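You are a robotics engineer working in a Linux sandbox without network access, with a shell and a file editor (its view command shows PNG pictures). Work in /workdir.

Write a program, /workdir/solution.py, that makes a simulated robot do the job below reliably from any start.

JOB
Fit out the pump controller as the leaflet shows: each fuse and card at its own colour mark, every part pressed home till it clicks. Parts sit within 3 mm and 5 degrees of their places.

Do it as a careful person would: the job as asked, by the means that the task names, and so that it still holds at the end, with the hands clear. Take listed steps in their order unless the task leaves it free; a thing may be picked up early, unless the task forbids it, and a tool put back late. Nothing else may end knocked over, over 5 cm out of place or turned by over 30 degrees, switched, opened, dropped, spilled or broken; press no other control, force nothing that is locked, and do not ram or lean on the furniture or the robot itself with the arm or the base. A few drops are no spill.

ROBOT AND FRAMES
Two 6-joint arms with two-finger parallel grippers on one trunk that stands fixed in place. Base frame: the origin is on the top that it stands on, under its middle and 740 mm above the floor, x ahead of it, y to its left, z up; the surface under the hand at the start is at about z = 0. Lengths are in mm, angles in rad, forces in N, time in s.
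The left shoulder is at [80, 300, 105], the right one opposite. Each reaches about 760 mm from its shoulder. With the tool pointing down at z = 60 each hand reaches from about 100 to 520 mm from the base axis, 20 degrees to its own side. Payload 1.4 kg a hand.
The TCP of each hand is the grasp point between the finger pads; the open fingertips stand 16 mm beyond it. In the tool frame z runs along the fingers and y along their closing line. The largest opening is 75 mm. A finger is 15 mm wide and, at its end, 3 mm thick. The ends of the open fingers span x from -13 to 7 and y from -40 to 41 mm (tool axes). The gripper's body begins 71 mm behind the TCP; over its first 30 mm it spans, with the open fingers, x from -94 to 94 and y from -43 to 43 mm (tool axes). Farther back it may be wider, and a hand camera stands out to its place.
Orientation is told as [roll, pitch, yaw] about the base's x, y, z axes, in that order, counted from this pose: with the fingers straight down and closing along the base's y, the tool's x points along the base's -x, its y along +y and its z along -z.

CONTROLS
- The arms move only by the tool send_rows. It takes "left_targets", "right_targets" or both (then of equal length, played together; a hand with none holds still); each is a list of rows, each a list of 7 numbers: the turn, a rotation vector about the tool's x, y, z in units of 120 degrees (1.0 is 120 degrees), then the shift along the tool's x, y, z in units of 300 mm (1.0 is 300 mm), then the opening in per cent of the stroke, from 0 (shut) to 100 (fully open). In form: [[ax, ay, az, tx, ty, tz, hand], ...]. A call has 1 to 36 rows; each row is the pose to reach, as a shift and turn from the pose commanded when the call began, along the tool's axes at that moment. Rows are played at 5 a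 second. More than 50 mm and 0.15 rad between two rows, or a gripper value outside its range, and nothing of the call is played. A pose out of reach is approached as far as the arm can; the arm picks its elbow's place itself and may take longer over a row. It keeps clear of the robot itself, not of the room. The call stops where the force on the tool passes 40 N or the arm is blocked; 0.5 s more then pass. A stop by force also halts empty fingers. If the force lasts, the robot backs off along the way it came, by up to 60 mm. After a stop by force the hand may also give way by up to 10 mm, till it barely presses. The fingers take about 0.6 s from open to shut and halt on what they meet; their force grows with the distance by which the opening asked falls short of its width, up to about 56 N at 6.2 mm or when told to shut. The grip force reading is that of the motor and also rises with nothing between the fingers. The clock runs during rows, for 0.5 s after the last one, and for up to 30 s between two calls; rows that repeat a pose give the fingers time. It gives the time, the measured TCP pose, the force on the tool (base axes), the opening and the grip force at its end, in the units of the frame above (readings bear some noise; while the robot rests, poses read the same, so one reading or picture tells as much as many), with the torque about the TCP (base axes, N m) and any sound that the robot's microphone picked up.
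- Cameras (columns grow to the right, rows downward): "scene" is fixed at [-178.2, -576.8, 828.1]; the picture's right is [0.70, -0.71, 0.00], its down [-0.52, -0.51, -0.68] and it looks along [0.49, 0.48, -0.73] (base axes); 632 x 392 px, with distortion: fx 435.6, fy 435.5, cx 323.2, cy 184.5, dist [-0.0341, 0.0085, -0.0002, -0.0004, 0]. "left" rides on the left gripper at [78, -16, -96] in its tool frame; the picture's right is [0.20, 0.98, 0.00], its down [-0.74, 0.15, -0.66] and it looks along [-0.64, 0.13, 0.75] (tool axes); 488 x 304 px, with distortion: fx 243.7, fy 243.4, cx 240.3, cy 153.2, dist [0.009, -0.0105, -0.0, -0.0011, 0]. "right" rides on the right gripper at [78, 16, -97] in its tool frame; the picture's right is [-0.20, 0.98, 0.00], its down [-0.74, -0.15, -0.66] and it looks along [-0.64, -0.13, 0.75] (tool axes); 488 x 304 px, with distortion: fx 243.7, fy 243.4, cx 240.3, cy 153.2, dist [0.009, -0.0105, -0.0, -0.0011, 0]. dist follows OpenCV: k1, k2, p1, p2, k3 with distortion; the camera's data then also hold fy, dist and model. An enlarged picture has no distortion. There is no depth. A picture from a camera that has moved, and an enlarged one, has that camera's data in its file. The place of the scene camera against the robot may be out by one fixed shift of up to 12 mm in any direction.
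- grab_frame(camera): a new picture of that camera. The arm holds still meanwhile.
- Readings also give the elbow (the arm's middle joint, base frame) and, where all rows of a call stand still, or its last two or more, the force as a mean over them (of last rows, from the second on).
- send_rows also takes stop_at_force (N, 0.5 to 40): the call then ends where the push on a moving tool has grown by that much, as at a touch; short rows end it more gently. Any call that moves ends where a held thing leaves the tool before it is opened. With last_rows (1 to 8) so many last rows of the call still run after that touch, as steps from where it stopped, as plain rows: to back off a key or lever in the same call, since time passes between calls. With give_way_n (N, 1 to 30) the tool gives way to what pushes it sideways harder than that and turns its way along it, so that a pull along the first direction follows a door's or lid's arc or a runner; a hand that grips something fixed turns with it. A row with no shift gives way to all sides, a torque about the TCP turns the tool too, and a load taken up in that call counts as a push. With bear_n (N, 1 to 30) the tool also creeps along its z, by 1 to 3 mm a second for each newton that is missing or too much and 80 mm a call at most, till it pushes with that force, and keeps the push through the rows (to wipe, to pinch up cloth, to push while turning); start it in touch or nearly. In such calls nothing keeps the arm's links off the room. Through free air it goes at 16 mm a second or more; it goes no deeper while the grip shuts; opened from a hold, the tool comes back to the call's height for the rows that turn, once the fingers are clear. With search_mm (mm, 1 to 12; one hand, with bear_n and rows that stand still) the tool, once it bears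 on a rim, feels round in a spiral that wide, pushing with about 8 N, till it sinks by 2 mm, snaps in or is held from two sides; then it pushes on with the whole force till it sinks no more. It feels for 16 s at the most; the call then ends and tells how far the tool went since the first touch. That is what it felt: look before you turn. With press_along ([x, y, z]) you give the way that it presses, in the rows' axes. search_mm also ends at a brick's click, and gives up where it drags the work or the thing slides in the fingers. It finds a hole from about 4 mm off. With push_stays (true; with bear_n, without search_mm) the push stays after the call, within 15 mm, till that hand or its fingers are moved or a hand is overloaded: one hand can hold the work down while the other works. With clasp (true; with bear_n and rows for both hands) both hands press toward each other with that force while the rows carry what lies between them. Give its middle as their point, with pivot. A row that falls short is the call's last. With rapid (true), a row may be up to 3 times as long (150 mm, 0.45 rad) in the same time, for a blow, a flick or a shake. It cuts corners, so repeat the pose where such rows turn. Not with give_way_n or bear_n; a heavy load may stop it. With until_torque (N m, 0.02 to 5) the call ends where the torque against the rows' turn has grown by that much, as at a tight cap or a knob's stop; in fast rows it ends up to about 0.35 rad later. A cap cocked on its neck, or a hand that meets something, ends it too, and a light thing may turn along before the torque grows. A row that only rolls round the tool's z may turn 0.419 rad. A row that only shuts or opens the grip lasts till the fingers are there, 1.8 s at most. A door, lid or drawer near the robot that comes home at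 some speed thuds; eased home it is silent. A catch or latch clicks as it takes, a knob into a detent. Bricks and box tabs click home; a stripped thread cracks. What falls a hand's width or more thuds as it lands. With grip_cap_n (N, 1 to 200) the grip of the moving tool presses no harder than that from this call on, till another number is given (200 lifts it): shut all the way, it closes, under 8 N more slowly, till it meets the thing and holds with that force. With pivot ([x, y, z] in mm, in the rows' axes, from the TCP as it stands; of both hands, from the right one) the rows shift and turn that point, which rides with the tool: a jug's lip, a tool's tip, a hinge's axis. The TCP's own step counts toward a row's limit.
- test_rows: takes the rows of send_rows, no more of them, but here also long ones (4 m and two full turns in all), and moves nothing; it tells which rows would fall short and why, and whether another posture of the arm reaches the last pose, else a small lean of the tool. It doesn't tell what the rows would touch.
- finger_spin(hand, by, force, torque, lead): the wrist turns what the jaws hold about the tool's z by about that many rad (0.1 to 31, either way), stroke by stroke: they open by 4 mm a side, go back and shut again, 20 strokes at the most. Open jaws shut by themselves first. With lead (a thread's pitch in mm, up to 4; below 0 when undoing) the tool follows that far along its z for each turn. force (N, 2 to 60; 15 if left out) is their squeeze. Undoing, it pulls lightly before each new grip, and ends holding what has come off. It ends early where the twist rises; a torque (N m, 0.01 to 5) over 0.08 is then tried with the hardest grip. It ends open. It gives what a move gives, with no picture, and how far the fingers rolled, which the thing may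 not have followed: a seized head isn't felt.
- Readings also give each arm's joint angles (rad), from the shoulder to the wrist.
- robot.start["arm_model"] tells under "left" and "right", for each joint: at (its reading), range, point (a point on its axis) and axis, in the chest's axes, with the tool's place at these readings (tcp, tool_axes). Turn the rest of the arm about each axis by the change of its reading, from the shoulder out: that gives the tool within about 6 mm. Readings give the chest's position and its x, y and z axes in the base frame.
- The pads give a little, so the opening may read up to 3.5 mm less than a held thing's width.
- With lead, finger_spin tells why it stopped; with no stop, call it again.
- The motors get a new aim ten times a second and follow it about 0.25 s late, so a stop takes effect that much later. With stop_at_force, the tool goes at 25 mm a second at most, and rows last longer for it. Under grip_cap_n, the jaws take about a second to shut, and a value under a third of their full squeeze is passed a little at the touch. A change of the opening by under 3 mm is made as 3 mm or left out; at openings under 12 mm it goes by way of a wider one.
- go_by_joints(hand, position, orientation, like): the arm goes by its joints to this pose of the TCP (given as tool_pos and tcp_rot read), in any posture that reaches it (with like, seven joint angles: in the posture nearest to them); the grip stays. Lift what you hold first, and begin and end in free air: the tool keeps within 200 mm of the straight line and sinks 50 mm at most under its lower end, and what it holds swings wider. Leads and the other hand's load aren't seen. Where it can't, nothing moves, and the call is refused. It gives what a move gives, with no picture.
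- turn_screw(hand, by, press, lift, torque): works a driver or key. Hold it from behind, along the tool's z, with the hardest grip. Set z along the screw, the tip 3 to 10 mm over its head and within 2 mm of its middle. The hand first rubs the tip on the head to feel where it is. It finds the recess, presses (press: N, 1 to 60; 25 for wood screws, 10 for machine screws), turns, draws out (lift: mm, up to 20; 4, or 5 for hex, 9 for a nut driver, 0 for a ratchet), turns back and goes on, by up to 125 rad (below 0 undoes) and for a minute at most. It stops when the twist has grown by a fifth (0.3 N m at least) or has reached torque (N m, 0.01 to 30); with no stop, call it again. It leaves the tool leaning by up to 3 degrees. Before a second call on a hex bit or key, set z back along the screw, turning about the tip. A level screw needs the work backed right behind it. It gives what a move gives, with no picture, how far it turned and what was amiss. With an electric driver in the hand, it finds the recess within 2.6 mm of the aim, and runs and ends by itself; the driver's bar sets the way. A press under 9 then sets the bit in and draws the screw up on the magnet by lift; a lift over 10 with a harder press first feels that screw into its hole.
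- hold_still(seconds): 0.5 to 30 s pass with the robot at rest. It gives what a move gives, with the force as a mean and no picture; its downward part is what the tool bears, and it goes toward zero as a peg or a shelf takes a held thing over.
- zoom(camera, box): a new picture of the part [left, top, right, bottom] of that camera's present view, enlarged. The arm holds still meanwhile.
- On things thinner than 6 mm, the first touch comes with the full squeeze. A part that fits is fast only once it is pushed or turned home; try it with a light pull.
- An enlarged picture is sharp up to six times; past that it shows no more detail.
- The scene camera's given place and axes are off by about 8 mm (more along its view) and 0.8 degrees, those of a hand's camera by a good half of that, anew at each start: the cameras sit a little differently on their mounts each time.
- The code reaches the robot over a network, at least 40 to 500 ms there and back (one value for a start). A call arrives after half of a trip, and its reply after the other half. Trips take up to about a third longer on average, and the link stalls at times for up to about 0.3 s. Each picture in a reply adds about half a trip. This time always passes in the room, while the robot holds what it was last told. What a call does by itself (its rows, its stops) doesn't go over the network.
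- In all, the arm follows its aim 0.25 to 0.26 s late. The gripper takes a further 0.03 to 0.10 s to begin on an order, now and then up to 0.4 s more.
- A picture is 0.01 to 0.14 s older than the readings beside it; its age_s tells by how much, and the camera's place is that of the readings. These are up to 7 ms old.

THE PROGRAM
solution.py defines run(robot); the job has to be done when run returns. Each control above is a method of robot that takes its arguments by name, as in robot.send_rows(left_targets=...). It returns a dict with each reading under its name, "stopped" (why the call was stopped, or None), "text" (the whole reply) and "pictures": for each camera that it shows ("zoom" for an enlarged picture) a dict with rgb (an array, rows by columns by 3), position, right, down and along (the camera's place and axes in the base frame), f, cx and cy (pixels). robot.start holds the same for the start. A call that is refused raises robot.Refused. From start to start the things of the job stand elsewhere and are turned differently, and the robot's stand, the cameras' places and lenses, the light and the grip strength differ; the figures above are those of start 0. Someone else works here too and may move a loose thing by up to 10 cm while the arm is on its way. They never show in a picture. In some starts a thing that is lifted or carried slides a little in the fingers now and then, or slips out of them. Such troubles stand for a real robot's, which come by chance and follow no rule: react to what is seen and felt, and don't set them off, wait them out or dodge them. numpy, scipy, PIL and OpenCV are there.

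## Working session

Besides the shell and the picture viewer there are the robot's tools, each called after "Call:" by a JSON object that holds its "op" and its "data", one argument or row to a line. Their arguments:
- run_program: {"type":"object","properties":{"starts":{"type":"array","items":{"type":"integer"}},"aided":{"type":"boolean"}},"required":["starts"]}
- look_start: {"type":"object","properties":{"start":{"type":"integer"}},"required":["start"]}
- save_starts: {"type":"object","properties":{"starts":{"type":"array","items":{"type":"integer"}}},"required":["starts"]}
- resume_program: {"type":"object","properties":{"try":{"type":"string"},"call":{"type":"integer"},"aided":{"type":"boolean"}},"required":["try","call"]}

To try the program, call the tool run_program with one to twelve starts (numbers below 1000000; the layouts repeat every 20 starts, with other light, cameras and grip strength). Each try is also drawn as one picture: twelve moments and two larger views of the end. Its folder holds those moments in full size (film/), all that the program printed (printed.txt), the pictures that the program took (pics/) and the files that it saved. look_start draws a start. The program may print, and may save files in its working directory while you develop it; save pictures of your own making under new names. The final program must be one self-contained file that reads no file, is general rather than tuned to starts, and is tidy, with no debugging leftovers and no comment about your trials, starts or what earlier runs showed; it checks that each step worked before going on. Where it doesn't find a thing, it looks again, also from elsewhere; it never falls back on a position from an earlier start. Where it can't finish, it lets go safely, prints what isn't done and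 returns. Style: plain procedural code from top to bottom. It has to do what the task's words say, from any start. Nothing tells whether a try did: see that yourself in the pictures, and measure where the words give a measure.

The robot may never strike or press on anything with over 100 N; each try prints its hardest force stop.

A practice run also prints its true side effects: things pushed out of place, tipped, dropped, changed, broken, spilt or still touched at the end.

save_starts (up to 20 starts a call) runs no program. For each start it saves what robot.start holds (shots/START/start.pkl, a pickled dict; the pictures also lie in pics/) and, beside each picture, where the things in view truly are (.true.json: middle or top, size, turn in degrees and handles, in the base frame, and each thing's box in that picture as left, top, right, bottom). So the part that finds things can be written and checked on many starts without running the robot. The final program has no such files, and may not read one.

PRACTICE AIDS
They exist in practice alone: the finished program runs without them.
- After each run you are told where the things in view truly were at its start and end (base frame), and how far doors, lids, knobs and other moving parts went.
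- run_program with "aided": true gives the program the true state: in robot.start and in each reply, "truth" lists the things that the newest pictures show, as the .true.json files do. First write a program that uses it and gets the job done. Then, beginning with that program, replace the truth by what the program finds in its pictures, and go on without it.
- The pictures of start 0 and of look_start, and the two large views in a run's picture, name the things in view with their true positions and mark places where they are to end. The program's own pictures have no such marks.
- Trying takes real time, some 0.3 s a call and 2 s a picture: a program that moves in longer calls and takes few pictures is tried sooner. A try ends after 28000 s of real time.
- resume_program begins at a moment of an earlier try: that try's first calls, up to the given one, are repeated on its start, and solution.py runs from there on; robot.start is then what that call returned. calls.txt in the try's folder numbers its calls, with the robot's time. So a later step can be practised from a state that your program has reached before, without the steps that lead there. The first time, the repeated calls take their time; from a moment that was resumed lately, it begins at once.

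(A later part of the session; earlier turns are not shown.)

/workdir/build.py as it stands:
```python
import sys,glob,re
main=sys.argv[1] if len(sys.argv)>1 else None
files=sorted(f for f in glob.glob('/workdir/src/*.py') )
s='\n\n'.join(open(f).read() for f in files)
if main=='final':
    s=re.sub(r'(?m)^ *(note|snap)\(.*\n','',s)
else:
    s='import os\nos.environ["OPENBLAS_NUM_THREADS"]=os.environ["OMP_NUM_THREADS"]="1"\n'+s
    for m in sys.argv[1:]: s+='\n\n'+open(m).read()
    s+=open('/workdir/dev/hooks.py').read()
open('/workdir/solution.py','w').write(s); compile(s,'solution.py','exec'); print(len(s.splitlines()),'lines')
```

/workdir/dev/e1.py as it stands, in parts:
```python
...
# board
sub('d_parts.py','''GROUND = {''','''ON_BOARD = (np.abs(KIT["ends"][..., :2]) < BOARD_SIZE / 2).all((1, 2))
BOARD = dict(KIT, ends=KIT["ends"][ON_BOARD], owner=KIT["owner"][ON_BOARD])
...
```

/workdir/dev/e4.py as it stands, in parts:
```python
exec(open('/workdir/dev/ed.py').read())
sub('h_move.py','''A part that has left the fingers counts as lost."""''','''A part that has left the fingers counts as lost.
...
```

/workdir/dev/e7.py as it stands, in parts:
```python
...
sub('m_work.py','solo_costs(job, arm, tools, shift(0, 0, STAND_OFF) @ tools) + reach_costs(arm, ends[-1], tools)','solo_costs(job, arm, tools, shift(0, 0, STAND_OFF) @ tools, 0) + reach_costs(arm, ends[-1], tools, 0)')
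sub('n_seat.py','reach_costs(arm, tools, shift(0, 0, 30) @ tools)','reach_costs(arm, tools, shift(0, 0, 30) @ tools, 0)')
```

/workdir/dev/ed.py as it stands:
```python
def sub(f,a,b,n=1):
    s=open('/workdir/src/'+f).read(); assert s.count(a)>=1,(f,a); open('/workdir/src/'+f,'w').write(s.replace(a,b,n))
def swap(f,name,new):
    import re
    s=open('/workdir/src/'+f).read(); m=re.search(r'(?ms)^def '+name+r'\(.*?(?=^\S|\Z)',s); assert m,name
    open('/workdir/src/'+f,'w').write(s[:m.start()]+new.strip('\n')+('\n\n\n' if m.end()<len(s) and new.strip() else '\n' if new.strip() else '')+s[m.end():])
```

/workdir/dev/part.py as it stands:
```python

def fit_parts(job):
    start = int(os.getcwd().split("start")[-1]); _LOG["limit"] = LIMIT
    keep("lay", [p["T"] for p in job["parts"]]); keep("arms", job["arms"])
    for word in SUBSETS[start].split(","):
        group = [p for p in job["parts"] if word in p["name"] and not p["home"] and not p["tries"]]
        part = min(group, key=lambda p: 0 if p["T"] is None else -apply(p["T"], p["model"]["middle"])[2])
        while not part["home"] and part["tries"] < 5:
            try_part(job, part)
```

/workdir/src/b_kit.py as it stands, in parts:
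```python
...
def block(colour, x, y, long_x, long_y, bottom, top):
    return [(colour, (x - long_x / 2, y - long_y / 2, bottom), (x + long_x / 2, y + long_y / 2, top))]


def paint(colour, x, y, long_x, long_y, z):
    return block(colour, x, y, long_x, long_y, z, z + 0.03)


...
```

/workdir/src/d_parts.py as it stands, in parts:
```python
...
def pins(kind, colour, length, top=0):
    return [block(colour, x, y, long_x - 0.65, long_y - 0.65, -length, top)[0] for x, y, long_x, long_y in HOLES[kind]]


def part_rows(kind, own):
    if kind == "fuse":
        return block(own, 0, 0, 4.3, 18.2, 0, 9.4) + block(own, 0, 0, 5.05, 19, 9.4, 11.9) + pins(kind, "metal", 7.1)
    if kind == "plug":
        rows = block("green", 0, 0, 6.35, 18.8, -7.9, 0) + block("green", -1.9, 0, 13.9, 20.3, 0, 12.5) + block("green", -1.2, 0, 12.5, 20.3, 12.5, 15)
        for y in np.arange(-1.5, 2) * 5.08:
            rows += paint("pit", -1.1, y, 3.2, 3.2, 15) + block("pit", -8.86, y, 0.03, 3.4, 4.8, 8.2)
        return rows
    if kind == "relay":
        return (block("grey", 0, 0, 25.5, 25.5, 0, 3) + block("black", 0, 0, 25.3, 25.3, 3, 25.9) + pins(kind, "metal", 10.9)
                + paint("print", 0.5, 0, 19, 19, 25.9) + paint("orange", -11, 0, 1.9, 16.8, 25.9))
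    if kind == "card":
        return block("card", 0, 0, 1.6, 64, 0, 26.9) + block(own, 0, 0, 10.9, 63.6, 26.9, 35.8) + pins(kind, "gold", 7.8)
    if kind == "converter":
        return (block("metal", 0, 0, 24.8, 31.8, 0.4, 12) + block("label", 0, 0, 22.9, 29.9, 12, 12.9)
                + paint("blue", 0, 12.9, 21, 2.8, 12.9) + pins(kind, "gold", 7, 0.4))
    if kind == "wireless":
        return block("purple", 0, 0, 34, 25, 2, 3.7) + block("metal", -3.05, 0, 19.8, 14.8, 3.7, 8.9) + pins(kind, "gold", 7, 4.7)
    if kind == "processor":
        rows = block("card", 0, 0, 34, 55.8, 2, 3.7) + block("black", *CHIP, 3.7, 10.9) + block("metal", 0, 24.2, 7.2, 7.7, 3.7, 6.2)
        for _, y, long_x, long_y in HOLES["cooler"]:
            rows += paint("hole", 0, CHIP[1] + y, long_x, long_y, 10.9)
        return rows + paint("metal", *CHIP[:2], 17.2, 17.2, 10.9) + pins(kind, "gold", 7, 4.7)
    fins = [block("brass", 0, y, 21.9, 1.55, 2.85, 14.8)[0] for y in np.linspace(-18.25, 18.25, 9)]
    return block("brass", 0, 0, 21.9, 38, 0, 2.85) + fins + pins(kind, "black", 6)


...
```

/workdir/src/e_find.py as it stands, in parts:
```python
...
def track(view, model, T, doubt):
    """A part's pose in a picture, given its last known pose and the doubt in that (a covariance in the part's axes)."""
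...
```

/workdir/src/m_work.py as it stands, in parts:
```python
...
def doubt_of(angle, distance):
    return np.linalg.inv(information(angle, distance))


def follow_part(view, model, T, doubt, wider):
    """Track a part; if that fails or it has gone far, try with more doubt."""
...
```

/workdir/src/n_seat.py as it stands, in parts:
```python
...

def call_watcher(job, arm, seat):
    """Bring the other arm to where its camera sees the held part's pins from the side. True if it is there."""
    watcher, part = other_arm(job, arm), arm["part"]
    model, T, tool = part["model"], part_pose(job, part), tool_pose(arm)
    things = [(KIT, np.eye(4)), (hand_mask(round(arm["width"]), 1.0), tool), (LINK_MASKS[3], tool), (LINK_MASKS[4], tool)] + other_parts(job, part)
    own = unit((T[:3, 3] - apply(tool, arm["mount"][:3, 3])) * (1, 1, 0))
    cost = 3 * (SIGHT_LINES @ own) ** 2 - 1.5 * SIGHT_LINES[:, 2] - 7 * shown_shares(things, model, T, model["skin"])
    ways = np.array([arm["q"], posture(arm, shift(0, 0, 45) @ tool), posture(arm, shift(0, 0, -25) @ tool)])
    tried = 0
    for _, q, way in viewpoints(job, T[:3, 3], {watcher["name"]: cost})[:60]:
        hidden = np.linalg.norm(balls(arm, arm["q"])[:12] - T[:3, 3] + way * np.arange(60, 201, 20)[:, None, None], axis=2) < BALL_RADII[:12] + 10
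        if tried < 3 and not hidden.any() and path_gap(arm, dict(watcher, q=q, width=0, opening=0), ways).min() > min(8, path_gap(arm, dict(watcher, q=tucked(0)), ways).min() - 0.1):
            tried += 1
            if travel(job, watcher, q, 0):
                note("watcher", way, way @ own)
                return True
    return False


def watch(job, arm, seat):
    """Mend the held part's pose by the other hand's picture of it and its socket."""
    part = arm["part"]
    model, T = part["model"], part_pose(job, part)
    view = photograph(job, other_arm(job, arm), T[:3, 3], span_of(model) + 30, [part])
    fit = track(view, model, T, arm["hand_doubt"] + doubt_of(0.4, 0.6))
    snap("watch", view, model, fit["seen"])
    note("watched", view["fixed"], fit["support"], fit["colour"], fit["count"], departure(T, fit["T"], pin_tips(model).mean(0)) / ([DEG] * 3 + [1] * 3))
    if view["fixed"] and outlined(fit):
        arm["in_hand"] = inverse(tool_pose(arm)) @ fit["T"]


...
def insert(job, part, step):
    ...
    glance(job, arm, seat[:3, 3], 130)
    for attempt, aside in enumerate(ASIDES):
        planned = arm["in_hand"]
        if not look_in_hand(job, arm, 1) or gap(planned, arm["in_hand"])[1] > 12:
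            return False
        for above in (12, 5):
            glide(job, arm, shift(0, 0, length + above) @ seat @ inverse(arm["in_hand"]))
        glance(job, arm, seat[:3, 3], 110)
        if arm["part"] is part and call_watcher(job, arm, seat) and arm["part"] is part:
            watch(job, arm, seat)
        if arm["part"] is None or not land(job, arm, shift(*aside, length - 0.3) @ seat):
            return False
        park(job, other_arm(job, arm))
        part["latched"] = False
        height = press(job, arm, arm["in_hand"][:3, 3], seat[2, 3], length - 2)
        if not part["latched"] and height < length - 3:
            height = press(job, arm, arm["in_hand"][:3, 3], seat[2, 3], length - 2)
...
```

```bash
cd /workdir && cat src/i_look.py
```

```text
# ---------------------------------------------------------------- taking pictures

HAND_PICTURE = np.array([488.0, 304.0])
LINK_MASKS = (solid(block("hidden", 0, 0, 88, 214, 0, 8) + block("hidden", 4, 0, 100, 90, 0, 140)),
              solid(block("hidden", 132, 0, 360, 104, -50, 50)), solid(block("hidden", 126, 0, 350, 104, -50, 105)),
              solid([("hidden", (-115, -50, -290), (0, 50, -81))]), solid([("hidden", HAND_BOXES[2, 0], HAND_BOXES[2, 1])]))
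STAND_MASK = solid(block("hidden", -15, 20, 120, 120, 0, 90))


def view_of(picture):
    image = cv2.GaussianBlur(picture["rgb"].astype(np.float32) / 255, (0, 0), 0.7)
    return dict(rgb=picture["rgb"], image=image, f=picture["f"], c=np.array([picture["cx"], picture["cy"]]))


def set_camera(view, camera):
    view.update(camera=camera, up=camera[2, :3])


def robot_masks(job, arm, margin, bare=None):
    """The robot's own body, as it may show in this arm's camera; one arm's hand may be left bare."""
    things = [(STAND_MASK, arm["stand"])]
    for each in job["arms"].values():
        base, T = base_pose(each, each["state"]), tool_pose(each)
        q = each["q"] + each["state"][6:12]
        points = linkage(q)[0]
        things += [(LINK_MASKS[0], each["stand"] @ each["foot"])]
        things += [(hand_mask(round(each["width"] * 2) / 2, margin if each is arm else 4), T)] * (each is not bare)
        things += [(LINK_MASKS[i], base @ pose(spun(2, q[0]) @ spun(1, q[1:i + 1].sum()), points[i])) for i in (1, 2)[:2 - (each is arm)]]
        things += [(mask, T) for mask in LINK_MASKS[3:] if each is not arm]
    return things


def part_pose(job, part):
    for arm in job["arms"].values():
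        if arm["part"] is part:
            return tool_pose(arm) @ arm["in_hand"]
    return part["T"]


def other_parts(job, *but):
    return [(part["model"], part_pose(job, part)) for part in job["parts"] if part["T"] is not None and all(part is not each for each in but)]


def finger_line(view, T, width):
    """Points on the fingers' contours that the hand's camera sees."""
    eye, points, ways = inverse(T)[:3, 3], [], []
    z = -FINGER_DEPTH[:8]
    back, front, thick = finger_section(z)
    for side in (-1, 1):
        runs = [np.c_[front, side * (width / 2 + thick), z][1:], np.array([(7, side * (width / 2 + y), 16) for y in (0.3, 1.4)])]
        if width > 10 and width / 2 - side * eye[1] > 8:
            runs.append(np.c_[np.r_[5, back], side * (width / 2 + 2.33 * np.maximum(-np.r_[16, z], 0) / 34), np.r_[16, z]][::-1])
        for run in runs:
            for a, b in zip(run, run[1:]):
                points += [a + (b - a) * share for share in (0.15, 0.38, 0.62, 0.85)]
                ways += [unit(b - a) * side] * 4
    points = np.array(points)
    pixels = project(view, apply(T, points))
    across = unit(project(view, apply(T, points + 0.1 * np.array(ways))) - pixels)[:, ::-1] * (1, -1)
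    return dict(points=points, pixels=pixels, across=across, change=np.full(points.shape, 0.35))


def measure_mount(job, arm):
    """Find where the camera sits on the hand, from the fingertips at three openings."""
    shots = []
    for opening in (75, 42, 15):
        send(job, arm, [np.eye(4)] * 3, opening)
        shots.append((picture_of(job, arm, np.array([245, 138]), np.array([250, 156])), arm["width"]))

    def seen(state):
        return inverse(mount_pose(arm, state))

    anchor, H = sensitivity(arm, seen, TIP)
    offsets, contrast = np.array(list(itertools.product(np.arange(-14, 14.1, 1.4), repeat=3))), 0
    for view, width in shots:
        contour = finger_line(view, anchor, width)
        light = np.log(cv2.GaussianBlur(view["image"], (0, 0), 1.5).max(2) + 0.05)
        pixels = project(view, apply(anchor, contour["points"] + offsets[:, None]))
        step = sample(light, pixels + contour["across"] * 4) - sample(light, pixels - contour["across"] * 4)
        contrast = contrast + np.clip(step, -0.5, 0.5).sum((1, 2))
    T, prior = anchor @ shift(offsets[contrast.argmax()]), np.linalg.inv(H @ arm["doubt"] @ H.T)
    for reach in (6, 4, 3, 2, 2):
        contours = [finger_line(view, T, width) for view, width in shots]
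        rows = np.concatenate([edge_rows(view, T, contour, TIP) for (view, _), contour in zip(shots, contours)])
        offset, clear = np.concatenate([match_edges(view, contour, reach) for (view, _), contour in zip(shots, contours)], 1)
        step, info = robust_step(rows, offset, clear ** 2, reach, prior, departure(anchor, T, TIP))
        T = nudge(T, step, TIP)
    support = np.mean(clear * np.exp(-0.5 * (offset - rows @ step) ** 2))
    note("mount", arm["name"], support, departure(anchor, T, TIP))
    if support > 0.35:
        learn(arm, seen, TIP, dict(T=T, info=info))
    return support > 0.35


def locate(job, arm, view, model=KIT):
    """Fit the kit, or the board alone, to a picture and teach the arm's filter with it."""
    def seen(state):
        return inverse(tool_pose(arm, state=state) @ mount_pose(arm, state))

    forget(arm)
    pivot = apply(tool_pose(arm), TIP)
    anchor, H = sensitivity(arm, seen, pivot)
    doubt = H @ arm["doubt"] @ H.T
    set_camera(view, inverse(anchor))
    others = placed(robot_masks(job, arm, 1.5) + other_parts(job), view["camera"])
    blur = view["f"] * (np.sqrt(np.trace(doubt[:3, :3])) + np.sqrt(np.trace(doubt[3:, 3:])) / 200)
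    T, reach = anchor, int(np.clip(2 * blur, 3, 12))
    if blur > 6 and view["f"] < 300:
        T = inverse(best_turn(view, [(KIT, anchor)] + others, min(13, 2 * blur / view["f"] / DEG))) @ anchor
    reaches = [r for r in (12, 9, 6, 4) if r <= reach] + [3, 2, 2]
    fit = fit_edges([(view, np.eye(4), others)], model, T, np.linalg.inv(doubt), reaches, pivot, anchor)
    step = departure(anchor, fit["T"], pivot)
    good = fit["support"] > 0.36 and fit["count"] > (25 if arm["fixes"] else 300) and step @ np.linalg.solve(doubt, step) < 150
    note("fix", arm["name"], good, fit["support"], fit["count"], blur, step[:3] / DEG, step[3:])
    if good:
        learn(arm, seen, pivot, fit)
        arm.update(fixes=arm["fixes"] + 1, misses=0)
    elif fit["count"] > 200:
        arm["misses"] += 1
        arm["doubt"] = arm["doubt"] + np.diag(KIT_SLIP ** 2) * (4 ** min(arm["misses"] - 1, 3) - 1)
    set_camera(view, inverse(seen(arm["state"])))
    return good


def balance(arm, view, things):
    """Take the camera's colour cast out of a picture; the mat tells the cast."""
    if len(arm["hues"]) < 9 and view["fixed"]:
        pixels = pixel_grid(view, 9)
        pixels = pixels[cast(view, placed(things, view["camera"]), pixels)["colour"] == MAT]
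        if len(pixels) > 100:
            hue = np.median(sample(view["image"], pixels[:, None])[:, 0], 0) / ALBEDO[MAT]
            arm["hues"].append(hue / hue.mean())
    if arm["hues"]:
        view["image"] = view["image"] / np.median(arm["hues"], 0).astype(np.float32)


def picture_of(job, arm, middle=HAND_PICTURE / 2, size=HAND_PICTURE):
    return view_of(job["robot"].zoom(camera=arm["name"], box=np.r_[middle - size / 2, middle + size / 2].tolist())["pictures"]["zoom"])


def glance(job, arm, place=None, span=None, fix=True):
    """A picture by a hand's camera, whole or enlarged round a place; the kit in it tells the arm where it is."""
    size, middle = HAND_PICTURE, HAND_PICTURE / 2
    if place is not None:
        lens, spot = job["lenses"][arm["name"]], apply(inverse(tool_pose(arm) @ mount_pose(arm)), place)
        size = HAND_PICTURE * np.clip(span * lens["f"] / max(spot[2], 30) / HAND_PICTURE[1], 1 / 6, 1)
        middle = np.clip(project(lens, spot), size / 2, HAND_PICTURE - size / 2)
    view = picture_of(job, arm, middle, size)
    model = BOARD if place is not None and (np.abs(place[:2]) < BOARD_SIZE / 2).all() else KIT
    view["fixed"] = fix and (locate(job, arm, view, model) or place is not None and locate(job, arm, picture_of(job, arm), model))
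    set_camera(view, tool_pose(arm) @ mount_pose(arm))
    return view


def photograph(job, arm, place=None, span=None, subjects=(), fix=True):
    """A picture that is ready for finding parts in it. If the other hand holds the subject, its fingers ride with that."""
    view, other = glance(job, arm, place, span, fix), other_arm(job, arm)
    holder = other if any(other["part"] is part for part in subjects) else None
    view["robot"] = robot_masks(job, arm, 1.5 if place is None else 0.6, holder)
    view["things"] = [(KIT, np.eye(4))] + view["robot"] + other_parts(job, *subjects)
    view["riders"] = [(hand_mask(round(holder["width"] * 2) / 2, 0.6), inverse(holder["in_hand"]))] if holder else []
    balance(arm, view, view["things"])
    background(view, view["things"], [(hand_mask(round(holder["width"]), 5), tool_pose(holder))] if holder else [])
    return view


def find_kit(start):
    """The robot's frame in the kit's frame, roughly, from the scene camera."""
    picture = start["pictures"]["scene"]
    camera = camera_pose(picture)
    K = np.array([[picture["f"], 0, picture["cx"]], [0, picture.get("fy", picture["f"]), picture["cy"]], [0, 0, 1]])
    image = cv2.undistort(picture["rgb"], K, np.array(picture.get("dist", np.zeros(5)), float))
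    view = view_of(dict(picture, rgb=image))
    x, y = np.meshgrid(np.arange(-116, 206, 8.0), np.arange(-380, 381, 8.0))
    above = dict(f=2000.0, c=np.zeros(2), up=-EZ)
    hit = cast(above, [(KIT, pose(DOWN, (0, 0, 2000)))], np.c_[-x.ravel(), y.ravel()])
    points, wanted = np.c_[x.ravel(), y.ravel(), 2000 - hit["depth"]], tones(shaded(above, hit))
    tone = tones(cv2.GaussianBlur(view["image"], (0, 0), 1.0))
    tone -= np.median(tone.reshape(-1, 3), 0) - tones(ALBEDO[TABLE] * 0.85)
    best = np.array([330.0, 0, 0])
    for spans, counts, skip in (((80, 440, 0.2), (9, 45, 5), 5), ((14, 14, 0.06), (8, 8, 7), 1)):
        places = best + np.array(list(itertools.product(*map(np.linspace, np.negative(spans), spans, counts))))
        kits = inverse(camera) @ np.array([pose(turn(yaw * EZ), (a, b, 0)) for a, b, yaw in places])
        seen = sample(tone, project(view, apply(kits, points[::skip])))
        bare = np.exp(-0.5 * ((seen - tones(ALBEDO[TABLE]))[..., :2] ** 2).sum(2))
        best = places[(np.exp(-0.25 * ((seen - wanted[::skip]) ** 2).sum(2)) - bare).sum(1).argmax()]
    return inverse(pose(turn(best[2] * EZ), (best[0], best[1], 0)))


def in_sight(job, arm, cameras, points):
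    """For each camera pose and point: pixels per mm on the bench there, or 0 where the shut fingers or the frame hide it."""
    lens = job["lenses"][arm["name"]]
    local = apply(inverse(cameras), points)
    u, v = np.moveaxis(project(lens, local), -1, 0)
    tip = project(lens, apply(inverse(mount_pose(arm)), TIP))
    free = (u > 25) & (u < 463) & (v > 22) & (v < 250) & (v < tip[1] - 25 + 1.1 * np.abs(u - tip[0])) & (local[..., 2] > 60)
    distance = np.linalg.norm(local, axis=-1)
    return free * lens["f"] / distance * (cameras[..., 2, 3, None] / distance) ** 1.5


def lookouts(job, arm, count, heights):
    """Random postures from which the camera looks down on the bench."""
    chance = job["chance"]
    q = chance.uniform((-1.5, -2.5, 0.6, 0.2, -1.1, -1.95), (1.5, -0.6, 2.5, 1.72, 1.1, 1.95), (count, 6))
    T = tool_pose(arm, q)
    cameras = T @ mount_pose(arm)
    keep = (cameras[:, 2, 3] > heights[0]) & (cameras[:, 2, 3] < heights[1]) & (cameras[:, 2, 2] < -0.7)
    keep[keep] = lowest_point(arm, T[keep]) > TRAVEL_HEIGHT + (10 if arm["fixes"] else 40)
    other = other_arm(job, arm)
    keep[keep] = np.minimum(room_gap(arm, q[keep]), arms_gap(arm, q[keep], other, tucked(0.3 * SIDES[other["name"]])) - 40) > 25
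    return q[keep], cameras[keep]


def first_fix(job, arm):
    """Look at the backplane till the arm knows where it is."""
    board = np.array(list(itertools.product(range(-90, 91, 30), range(-240, 241, 40), [20])), float)
    q, cameras = lookouts(job, arm, 30000, (220, 320))
    worth = in_sight(job, arm, cameras, board).sum(1)
    for _ in range(8):
        best = worth.argmax()
        if travel(job, arm, q[best], 0):
            glance(job, arm)
        worth = worth * (1 - 0.5 * np.exp(-np.sum((q - q[best]) ** 2, 1)))
        if arm["fixes"] >= 3:
            return True
    return arm["fixes"] > 0


def sweep(job, spots, times):
    """Pictures that show each spot on the bench so many times, as far as the arms can."""
    options = [(arm, *lookouts(job, arm, 40000, (150, 260))) for arm in job["arms"].values()]
    quality = np.clip((np.concatenate([in_sight(job, arm, cameras, spots) for arm, _, cameras in options]) - 0.45) / 0.55, 0, 1)
    choices = [(arm, each) for arm, q, _ in options for each in q]
    wanted, chosen, views = np.full(len(spots), float(times)), [], []
    while len(chosen) < 30:
        gain = np.minimum(quality, wanted).sum(1)
        best = gain.argmax()
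        if gain[best] < max(0.012 * len(spots), 0.2):
            break
        chosen.append(choices[best])
        wanted = np.maximum(wanted - quality[best], 0)
        quality[[arm is choices[best][0] and np.abs(q - choices[best][1]).max() < 0.3 for arm, q in choices]] = 0
    for arm in job["arms"].values():
        stops = [q for owner, q in chosen if owner is arm]
        if stops:
            park(job, other_arm(job, arm))
        while stops:
            q = stops.pop(int(np.argmin([np.linalg.norm(stop - arm["q"]) for stop in stops])))
            if travel(job, arm, q, 0):
                views.append(photograph(job, arm))
    return views


SIGHT_LINES = np.array([turn(bearing * DEG * EZ) @ turn(slope * DEG * EY) @ -EZ for slope in (12, 30, 46, 60) for bearing in range(0, 360, 30)])
SIGHT_AXES = np.array([[facing(way) @ turn(spin * DEG * EZ) @ turn(-0.3 * EX) for spin in range(0, 360, 20)] for way in SIGHT_LINES])


def shown_shares(things, model, T, points):
    """For each line of sight: the share of some points of a part that other things do not hide."""
    shares, lens = [], dict(f=1000.0, c=np.zeros(2))
    for way in SIGHT_LINES:
        scene = placed([(model, T)] + things, pose(facing(way), apply(T, model["middle"]) - 200 * way))
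        shares.append(np.mean(cast(lens, scene, project(lens, apply(scene[0][1], points * 0.99)))["thing"] == 0))
    return np.array(shares)


def viewpoints(job, place, costs):
    """Arms, postures and lines of sight for a close look at a place, the best first. Costs rate the lines for each arm."""
    found = []
    for name, distance in itertools.product(costs, (200, 260)):
        arm, cameras = job["arms"][name], np.tile(np.eye(4), SIGHT_AXES.shape[:2] + (1, 1))
        cameras[..., :3, :3], cameras[..., :3, 3] = SIGHT_AXES, place - distance * SIGHT_LINES[:, None]
        T = cameras @ inverse(mount_pose(arm))
        q = posture(arm, T)
        cost = costs[name][:, None] + 0.3 * np.abs(q - arm["q"]).max(-1) + distance / 100
        cost[(joint_room(q) < 0.03) | (lowest_point(arm, T) < TRAVEL_HEIGHT - 3) | (np.minimum(room_gap(arm, q), own_gap(arm, q, 0)) < 14)] = np.inf
        found += [(cost[i, j], arm, q[i, j], SIGHT_LINES[i]) for i, j in zip(*np.nonzero(cost < cost.min(1, keepdims=True) + 0.15))]
    return [each[1:] for each in sorted(found, key=lambda each: each[0])]


def close_look(job, part, place, taken, rivals):
    """An enlarged picture of a part near a place, from another side than the lines of sight taken; its own is added to them."""
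    model, T = part["model"], shift(place - part["model"]["middle"]) if part["T"] is None else part["T"]
    cost = 2 * (1 + SIGHT_LINES[:, 2]) + sum(4 * np.exp(-np.sum((SIGHT_LINES - way) ** 2, 1) / 0.5) for way in taken)
    cost -= 4 * shown_shares([(KIT, np.eye(4)), (STAND_MASK, job["stand"])] + other_parts(job, part, *rivals), model, T, model["skin"][::3])
    for arm, q, way in viewpoints(job, place, dict.fromkeys(SIDES, cost))[:12:3]:
        other = other_arm(job, arm)
        if (np.linalg.norm(balls(other, other["q"]) - place + way * np.arange(0, 201, 40)[:, None, None], axis=2) < BALL_RADII + 35).any():
            park(job, other)
        if travel(job, arm, q, 0):
            taken.append(way)
            return photograph(job, arm, place, np.linalg.norm(model["size"]) * 1.2 + 25, [part] + rivals)
    return None


def new_job(robot):
    start = robot.start
    stand = find_kit(start)
    lenses = {name: dict(f=start["pictures"][name]["f"], c=np.array([start["pictures"][name][key] for key in ("cx", "cy")])) for name in SIDES}
    parts = [dict(name=name, model=MODELS[name], T=None, place=None, latched=False, home=False, tries=0, doubts=0, failures=[], leads=[], refuted=[])
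             for name in ORDER]
    return dict(robot=robot, stand=stand, arms={name: new_arm(name, start, stand) for name in SIDES}, lenses=lenses,
                chance=np.random.default_rng(1), parts=parts, at_hand={})


def calibrate(job):
    for arm in job["arms"].values():
        park(job, arm)
    for arm in job["arms"].values():
        for _ in range(3):
            if measure_mount(job, arm):
                break
            travel(job, arm, job["chance"].permutation(lookouts(job, arm, 5000, (180, 260))[0])[0])
        if not first_fix(job, arm):
            return False
        arm["stand"] = shift((tool_pose(arm) - arm["foot"] @ forward(arm["q"]))[:3, 3] * (1, 1, 0))
        park(job, arm)
    job["stand"] = shift(np.mean([arm["stand"][:3, 3] for arm in job["arms"].values()], 0))
    for arm in job["arms"].values():
        arm["stand"] = job["stand"]
    return True


def bench_spots():
    return np.array(list(itertools.product(range(-225, 206, 30), range(-515, 486, 30), [15])), float)
```

```bash
cd /workdir && cat > dev/e9.py <<'EOF'
exec(open('/workdir/dev/ed.py').read())
sub('d_parts.py','''        return (block("grey", 0, 0, 25.5, 25.5, 0, 3) + block("black", 0, 0, 25.3, 25.3, 3, 25.9) + pins(kind, "metal", 10.9)
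                + paint("print", 0.5, 0, 19, 19, 25.9) + paint("orange", -11, 0, 1.9, 16.8, 25.9))
''','''        rows = block("grey", 0, 0, 25.5, 25.5, 0, 3) + block("black", 0, 0, 25.3, 25.3, 3, 25.9) + pins(kind, "metal", 10.9)
        for x in (-4.65, 4.95):
            rows += paint("print", x, 3.7, 6.2, 9.6, 25.9) + paint("print", x, -5.75, 6.2, 5.7, 25.9)
        return rows + paint("orange", -10.9, 0, 2.2, 16.4, 25.9)
''')
sub('n_seat.py','''def watch(job, arm, seat):
    """Mend the held part's pose by the other hand's picture of it and its socket."""''','''def watch(job, arm, missed):
    """Mend the held part's pose by the other hand's picture of it and its socket; after a miss it may be farther off."""''')
sub('n_seat.py','''    fit = track(view, model, T, arm["hand_doubt"] + doubt_of(0.4, 0.6))
''','''    doubt = arm["hand_doubt"] + doubt_of(0.4, 0.6)
    fit = follow_part(view, model, T, doubt, doubt_of(5, 3)) if missed else track(view, model, T, doubt)
''')
sub('n_seat.py','watch(job, arm, seat)\n        if arm["part"] is None or','watch(job, arm, attempt > 0)\n        if arm["part"] is None or')
sub('n_seat.py','def call_watcher(job, arm, seat):','def call_watcher(job, arm):')
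sub('n_seat.py','call_watcher(job, arm, seat) and','call_watcher(job, arm) and')
EOF
python dev/e9.py && grep -n "seat" src/n_seat.py | sed -n 1,6p; cat > dev/sub.py <<'EOF'
LIMIT = 900
SUBSETS = {70: "processor,cooler,relay", 77: "wireless,plug,plug,plug,plug", 76: "processor,cooler,converter,blue fuse", 100: "wireless,relay,relay", 105: "wireless,relay,relay", 108: "wireless,relay,card"}
EOF
python build.py dev/part.py dev/sub.py; cat src/l_plan.py
```

```text
104:def seat_error(job, arm, part, seat):
105:    """A part's departure from its seat as a hand's camera shows it, or None if it does not show there."""
107:    view = photograph(job, arm, apply(seat, model["middle"]), span_of(model) + 30, [part])
108:    fit = follow_part(view, model, seat @ shift(0, 0, 0.5), np.diag(np.square([2 * DEG, 2 * DEG, DEG, 0.4, 0.4, 2])), doubt_of(4, 3))
109:    note("seated?", part["name"], fit["support"], fit["colour"], departure(seat, fit["T"], np.zeros(3)) / ([DEG] * 3 + [1] * 3))
110:    return departure(seat, fit["T"], np.zeros(3)) if made_out(fit) else None
2712 lines
# ---------------------------------------------------------------- planning
# A plan is a chain of grasps by alternate arms: the first takes the part up, the last presses it home.

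STAND_OFF, OPEN_BY, LET_GO_BY = 30.0, 9.0, 5.0
ROOM_COST = np.array([2.5, 1.1, 0.5, 0.2, 0.05, 0, np.inf])
FOOT = solid(block("hidden", 0, 0, 80, 204, 0, 10) + block("hidden", 0, 0, 70, 70, 0, 50))


def holder_of(job, part):
    return next((arm for arm in job["arms"].values() if arm["part"] is part), None)


def surroundings(job, part, place):
    feet = [(FOOT, job["stand"] @ arm["foot"]) for arm in job["arms"].values()]
    return relief([(KIT, np.eye(4)), (STAND_MASK, job["stand"])] + feet + other_parts(job, part), place)


def reach_costs(arm, tools, before, wide):
    """How awkward it is for an arm to come to tool poses from others, with its fingers so wide open; infinite where it cannot."""
    q = np.array([posture(arm, tools), posture(arm, before)])
    room, cost = np.minimum(joint_room(q[0]), joint_room(q[1]) + 0.03), np.full(len(tools), np.inf)
    ok = room > 0.04
    free, own = room_gap(arm, q[0, ok]) - 8, own_gap(arm, q[:, ok], np.broadcast_to(wide, len(tools))[ok]).min(0) - 5
    cost[ok] = np.where((free > 0) & (own > 0), 0.04 / room[ok] + np.exp(-np.abs(free) / 8) + 5 * np.exp(-np.abs(own) / 9), np.inf)
    return cost


def solo_costs(job, arm, tools, before, wide):
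    """The same for an arm that comes down from travelling height, while the other one is tucked in as well as it can be."""
    cost, other = reach_costs(arm, tools, before, wide), other_arm(job, arm)
    ok = np.flatnonzero(np.isfinite(cost))
    q = np.clip(posture(arm, np.array([tools[ok], shift(0, 0, 65) @ tools[ok]])), LOWEST, HIGHEST)
    apart = room_gap(arm, q[1]) + 9
    near = np.linalg.norm(tools[ok, :2, 3] - other["base"][:2, 3], axis=1) < 260
    apart[near] = np.minimum(apart[near], np.max([arms_gap(arm, q[:, near], other, place).min(0) for place in parking_places(other)], 0))
    cost[ok] += np.where(apart > 12, np.exp(-np.abs(apart - 12) / 12), np.inf)
    return cost


def grudge(part, hand, table, task):
    """The cost of grasps like those that have failed at a task before."""
    return sum(1.5 * (name == hand and failed_at == task) * (np.einsum("nij,ij->n", table["T"][:, :3, :3], T[:3, :3]) > 2.75)
               for failed_at, name, T in part["failures"])


def with_room(heights, table, tools, costs, open_by):
    """Add to the arms' costs what the lack of room round the hand is worth."""
    ok = np.isfinite(np.min(list(costs.values()), 0))
    room = np.full(len(ok), -1)
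    room[ok] = elbow_room(heights, tools[ok], table["width"][ok], table["width"][ok] + open_by)
    return {name: cost + ROOM_COST[room] for name, cost in costs.items()}, room


def pick_stages(job, part, table):
    """For each arm: the grasps with which it can take up a lying part, with their costs."""
    table = some(table, table["T"][:, :3, 2] @ part["T"][2, :3] < -0.62)
    tools = part["T"] @ table["T"]
    own = (np.arccos(np.clip(-tools[:, 2, 2], -1, 1)) / (40 * DEG)) ** 2 + 2.5 * (1 - table["firm"])
    costs = {name: own + solo_costs(job, arm, tools, tools @ shift(0, 0, -STAND_OFF), table["width"] + 11) + grudge(part, name, table, "pick")
             for name, arm in job["arms"].items()}
    costs, room = with_room(surroundings(job, part, apply(part["T"], part["model"]["middle"])), table, tools, costs, 6)
    return {name: some(dict(table, cost=cost, room=room), np.isfinite(cost)) for name, cost in costs.items()}


def seat_stages(job, part, seat, heights, table, margin):
    """For each arm: the grasps with which it can press a part home, with their costs and the seats that go with them."""
    table = some(table, table["T"][:, 2, 2] < -0.75)
    aside = np.linalg.norm(np.cross(table["contact"] * (1, 1, 0), table["T"][:, :3, 1]), axis=1)
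    own = (np.arccos(np.clip(-table["T"][:, 2, 2], -1, 1)) / (24 * DEG)) ** 2 + 3.5 * (1 - table["firm"]) + (aside / 5) ** 2
    own[table["firm"] < 0.25] = np.inf
    far = {name: (max(np.linalg.norm((seat - arm["base"])[:2, 3]) - 440, 0) / 55) ** 2 for name, arm in job["arms"].items()}
    found, twins = [], seat @ np.array(part["model"]["twins"])
    for twin in twins:
        tools = twin @ table["T"]
        costs = {name: own + far[name] + solo_costs(job, arm, tools, shift(0, 0, 25) @ tools, table["width"]) + grudge(part, name, table, "seat")
                 for name, arm in job["arms"].items()}
        found.append(with_room(heights, table, shift(0, 0, -margin) @ tools, costs, LET_GO_BY)[0])
    costs = {name: np.array([each[name] for each in found]) for name in SIDES}
    return {name: some(dict(table, cost=cost.min(0), seat=twins[cost.argmin(0)]), np.isfinite(cost.min(0))) for name, cost in costs.items()}


def meeting_costs(first, second, middle, barred):
    """For each pair of grasps: how awkward it is for two hands to hold a part with them at once."""
    relative = np.float32(inverse(second["T"])[None] @ first["T"][:, None])
    ok = (relative[..., 2, 2] < 0.6) & (relative[..., 2, 2] > -0.9)
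    for R in barred:
        ok &= np.einsum("abij,ij->ab", relative[..., :3, :3], R) < 2.85
    i, j = np.nonzero(ok)
    clear = np.full(len(i), 9.0)
    for near, far in ((0, 8), (8, 16), (16, 35), (35, 999)):
        chosen = (HAND_DISTANCE >= near) & (HAND_DISTANCE < far)
        for swapped in (False, True):
            widths = (first["width"][i, None], second["width"][j, None])[::-1 if swapped else 1]
            sweep = (widths[0] + OPEN_BY * (HAND_SKIN[chosen, 1] != 0))[..., None].astype(np.float32)
            points = apply(inverse(relative[i, j]) if swapped else relative[i, j], HAND_SKIN[chosen] + HAND_SPREAD[chosen] * sweep / 2)
            gaps = (hand_gap if far > 35 else finger_gap)(points, widths[1], widths[1] + OPEN_BY)
            clear = np.minimum(clear, (gaps - 0.06 * HAND_DISTANCE[chosen]).min(1))
            i, j, clear = i[clear > 0.8], j[clear > 0.8], clear[clear > 0.8]
    bodies = np.linalg.norm(apply(relative[i, j], HAND_BALLS[1:8])[:, :, None] - HAND_BALLS[1:8], axis=-1) - BALL_RADII[12:19, None] - BALL_RADII[12:19]
    clear = np.minimum(clear, (bodies.min((1, 2)) - 18) / 2)
    i, j, clear = i[clear > 0.8], j[clear > 0.8], clear[clear > 0.8]
    eyes = second["T"][j, :3] @ (78, 0, -96 - STAND_OFF, 1)
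    sight = apply(inverse(first["T"][i]), middle + unit(eyes - middle)[:, None] * np.array([[12], [25], [50], [85]]))
    hidden = hand_gap(sight, first["width"][i, None], first["width"][i, None]).min(1) < 2
    costs = np.full(ok.shape, np.inf)
    costs[i, j] = 1 + 3 * np.exp((0.8 - clear) / 1.3) + 0.8 * hidden + np.minimum(relative[i, j, 2, 2], 0) ** 2
    return costs


def meeting_place(job, holds, middle):
    """A pose of the part in the air at which two arms can hold it with their grasps, or None."""
    chance, best = job["chance"], None
    for count in (9000, 400):
        P = np.tile(np.eye(4), (count, 1, 1))
        if best is None:
            P[:, :3, :3] = Rotation.from_quat(chance.normal(size=(count, 4))).as_matrix()
            P[:, :3, 3] = apply(job["stand"], chance.uniform((160, -110, 95), (300, 110, 220), (count, 3)))
        else:
            P[1:, :3, :3] = Rotation.from_rotvec(chance.normal(0, 0.15, (count - 1, 3))).as_matrix()
            P[1:, :3, 3] = chance.normal(0, 18, (count - 1, 3))
            P = best @ P
        cost = P[:, 2, 3] / 90 + np.maximum(P[:, 0, 3] + 130, 0) / 80 + np.maximum(-170 - P[:, 0, 3], 0) / 20
        for arm, grasp in holds:
            tools = P @ shift(-middle) @ grasp["T"]
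            cost = cost + 2 * reach_costs(arm, tools, tools @ shift(0, 0, -STAND_OFF - 25), grasp["width"] + OPEN_BY)
            low = (tools[:, 2, :3] @ hand_points(grasp["width"] + OPEN_BY).T).min(1) + tools[:, 2, 3]
            keep = np.isfinite(cost) & (np.minimum(low, P[:, 2, 3] - 15) > TRAVEL_HEIGHT + 4)
            P, cost = P[keep], cost[keep]
        apart = arms_gap(*(item for arm, grasp in holds for item in (arm, posture(arm, P @ shift(-middle) @ grasp["T"]))))
        if not (apart > 8).any():
            return None
        best = P[np.where(apart > 8, cost + np.exp(-np.abs(apart - 8) / 8), np.inf).argmin()]
    return best @ shift(-middle)


def cheapest_chain(stages, picks, middle, barred):
    """The cheapest way through some of the grasps of each stage."""
    total, links = stages[0][1]["cost"][picks[0]], []
    for k in range(1, len(stages)):
        live = np.flatnonzero(np.isfinite(total))
        if len(live) == 0:
            return np.inf, None
        costs = meeting_costs(some(stages[k - 1][1], picks[k - 1][live]), some(stages[k][1], picks[k]), middle, barred[stages[k][0]])
        costs += total[live, None]
        links.append(live[costs.argmin(0)])
        total = costs.min(0) + stages[k][1]["cost"][picks[k]]
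    chain = [total.argmin()]
    for link in links[::-1]:
        chain.insert(0, link[chain[0]])
    return total.min(), [pick[i] for pick, i in zip(picks, chain)]


def find_chain(job, stages, middle, limit):
    """A cheap chain through the stages whose handovers the arms can reach, as its cost and steps; None if over the limit."""
    def drawn(table, count):
        return np.argsort(table["cost"] - 0.8 * job["chance"].gumbel(size=len(table["cost"])))[:count]

    barred = {name: [] for name in SIDES}
    for _ in range(5):
        picks = [drawn(table, 70 if k in (0, len(stages) - 1) else 700 // len(stages)) for k, (_, table) in enumerate(stages)]
        cost, chain = cheapest_chain(stages, picks, middle, barred)
        if not np.isfinite(cost):
            continue
        for k in list(range(len(stages)))[::-1] * 2:
            picks = [np.r_[i, drawn(table, 1200 if n == k else 2)] for n, (i, (_, table)) in enumerate(zip(chain, stages))]
            cost, chain = cheapest_chain(stages, picks, middle, barred)
        if cost > limit:
            return None
        steps = [dict(some(table, i), arm=job["arms"][name]) for (name, table), i in zip(stages, chain)]
        for giver, taker in zip(steps, steps[1:]):
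            taker["meeting"] = meeting_place(job, [(giver["arm"], giver), (taker["arm"], taker)], middle)
            if taker["meeting"] is None:
                barred[taker["arm"]["name"]].append((inverse(taker["T"]) @ giver["T"])[:3, :3])
                break
        else:
            return cost, steps
    return None


def make_plan(job, part, seat):
    """The cheapest chain of grasps from where a part lies or is held to its seat, or None."""
    model, holder = part["model"], holder_of(job, part)
    table, heights = grasps(model["kind"]), surroundings(job, part, seat[:3, 3])
    ends = seat_stages(job, part, seat, heights, table, 1.2)
    between = dict(table, cost=2.5 * (1 - table["firm"]))
    starts = {holder["name"]: dict(held_grasp(holder), cost=np.zeros(1))} if holder else pick_stages(job, part, table)
    best = np.inf, None
    for (name, start), (margin, extra) in itertools.product(starts.items(), ((0, 0), (-1.5, 4)) if holder else ((1.2, 0),)):
        direct = seat_stages(job, part, seat, heights, dict(start, first=start["cost"] + extra), margin)[name]
        if len(direct["cost"]) and (direct["cost"] + direct["first"]).min() < best[0]:
            i = (direct["cost"] + direct["first"]).argmin()
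            best = direct["cost"][i] + direct["first"][i], [dict(some(direct, i), arm=job["arms"][name])]
    for handovers, (name, start) in itertools.product((1, 2, 3), starts.items()):
        names = [name, other_arm(job, job["arms"][name])["name"]] * 2
        takers = zip(names[1:], [between] * (handovers - 1) + [ends[names[handovers]]])
        stages = [(name, start)] + [(taker, dict(each, cost=each["cost"] + grudge(part, taker, each, "take"))) for taker, each in takers]
        if all(len(table["cost"]) for _, table in stages) and sum(table["cost"].min() for _, table in stages) + 1.6 * handovers < best[0]:
            best = find_chain(job, stages, model["middle"], best[0]) or best
    note("plan", part["name"], best[0], *[(step["arm"]["name"], "xyz"[np.abs(step["T"][:3, 1]).argmax()], round(float(step["firm"]), 2), round(float(step["cost"]), 1)) for step in best[1] or []])
    return best[1]


def any_pick(job, part):
    """The easiest way to take a part up, wherever it may lead; None if there is none."""
    steps = [dict(some(table, table["cost"].argmin()), arm=job["arms"][name])
             for name, table in pick_stages(job, part, grasps(part["model"]["kind"])).items() if len(table["cost"])]
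    return min(steps, key=lambda step: step["cost"], default=None)
```

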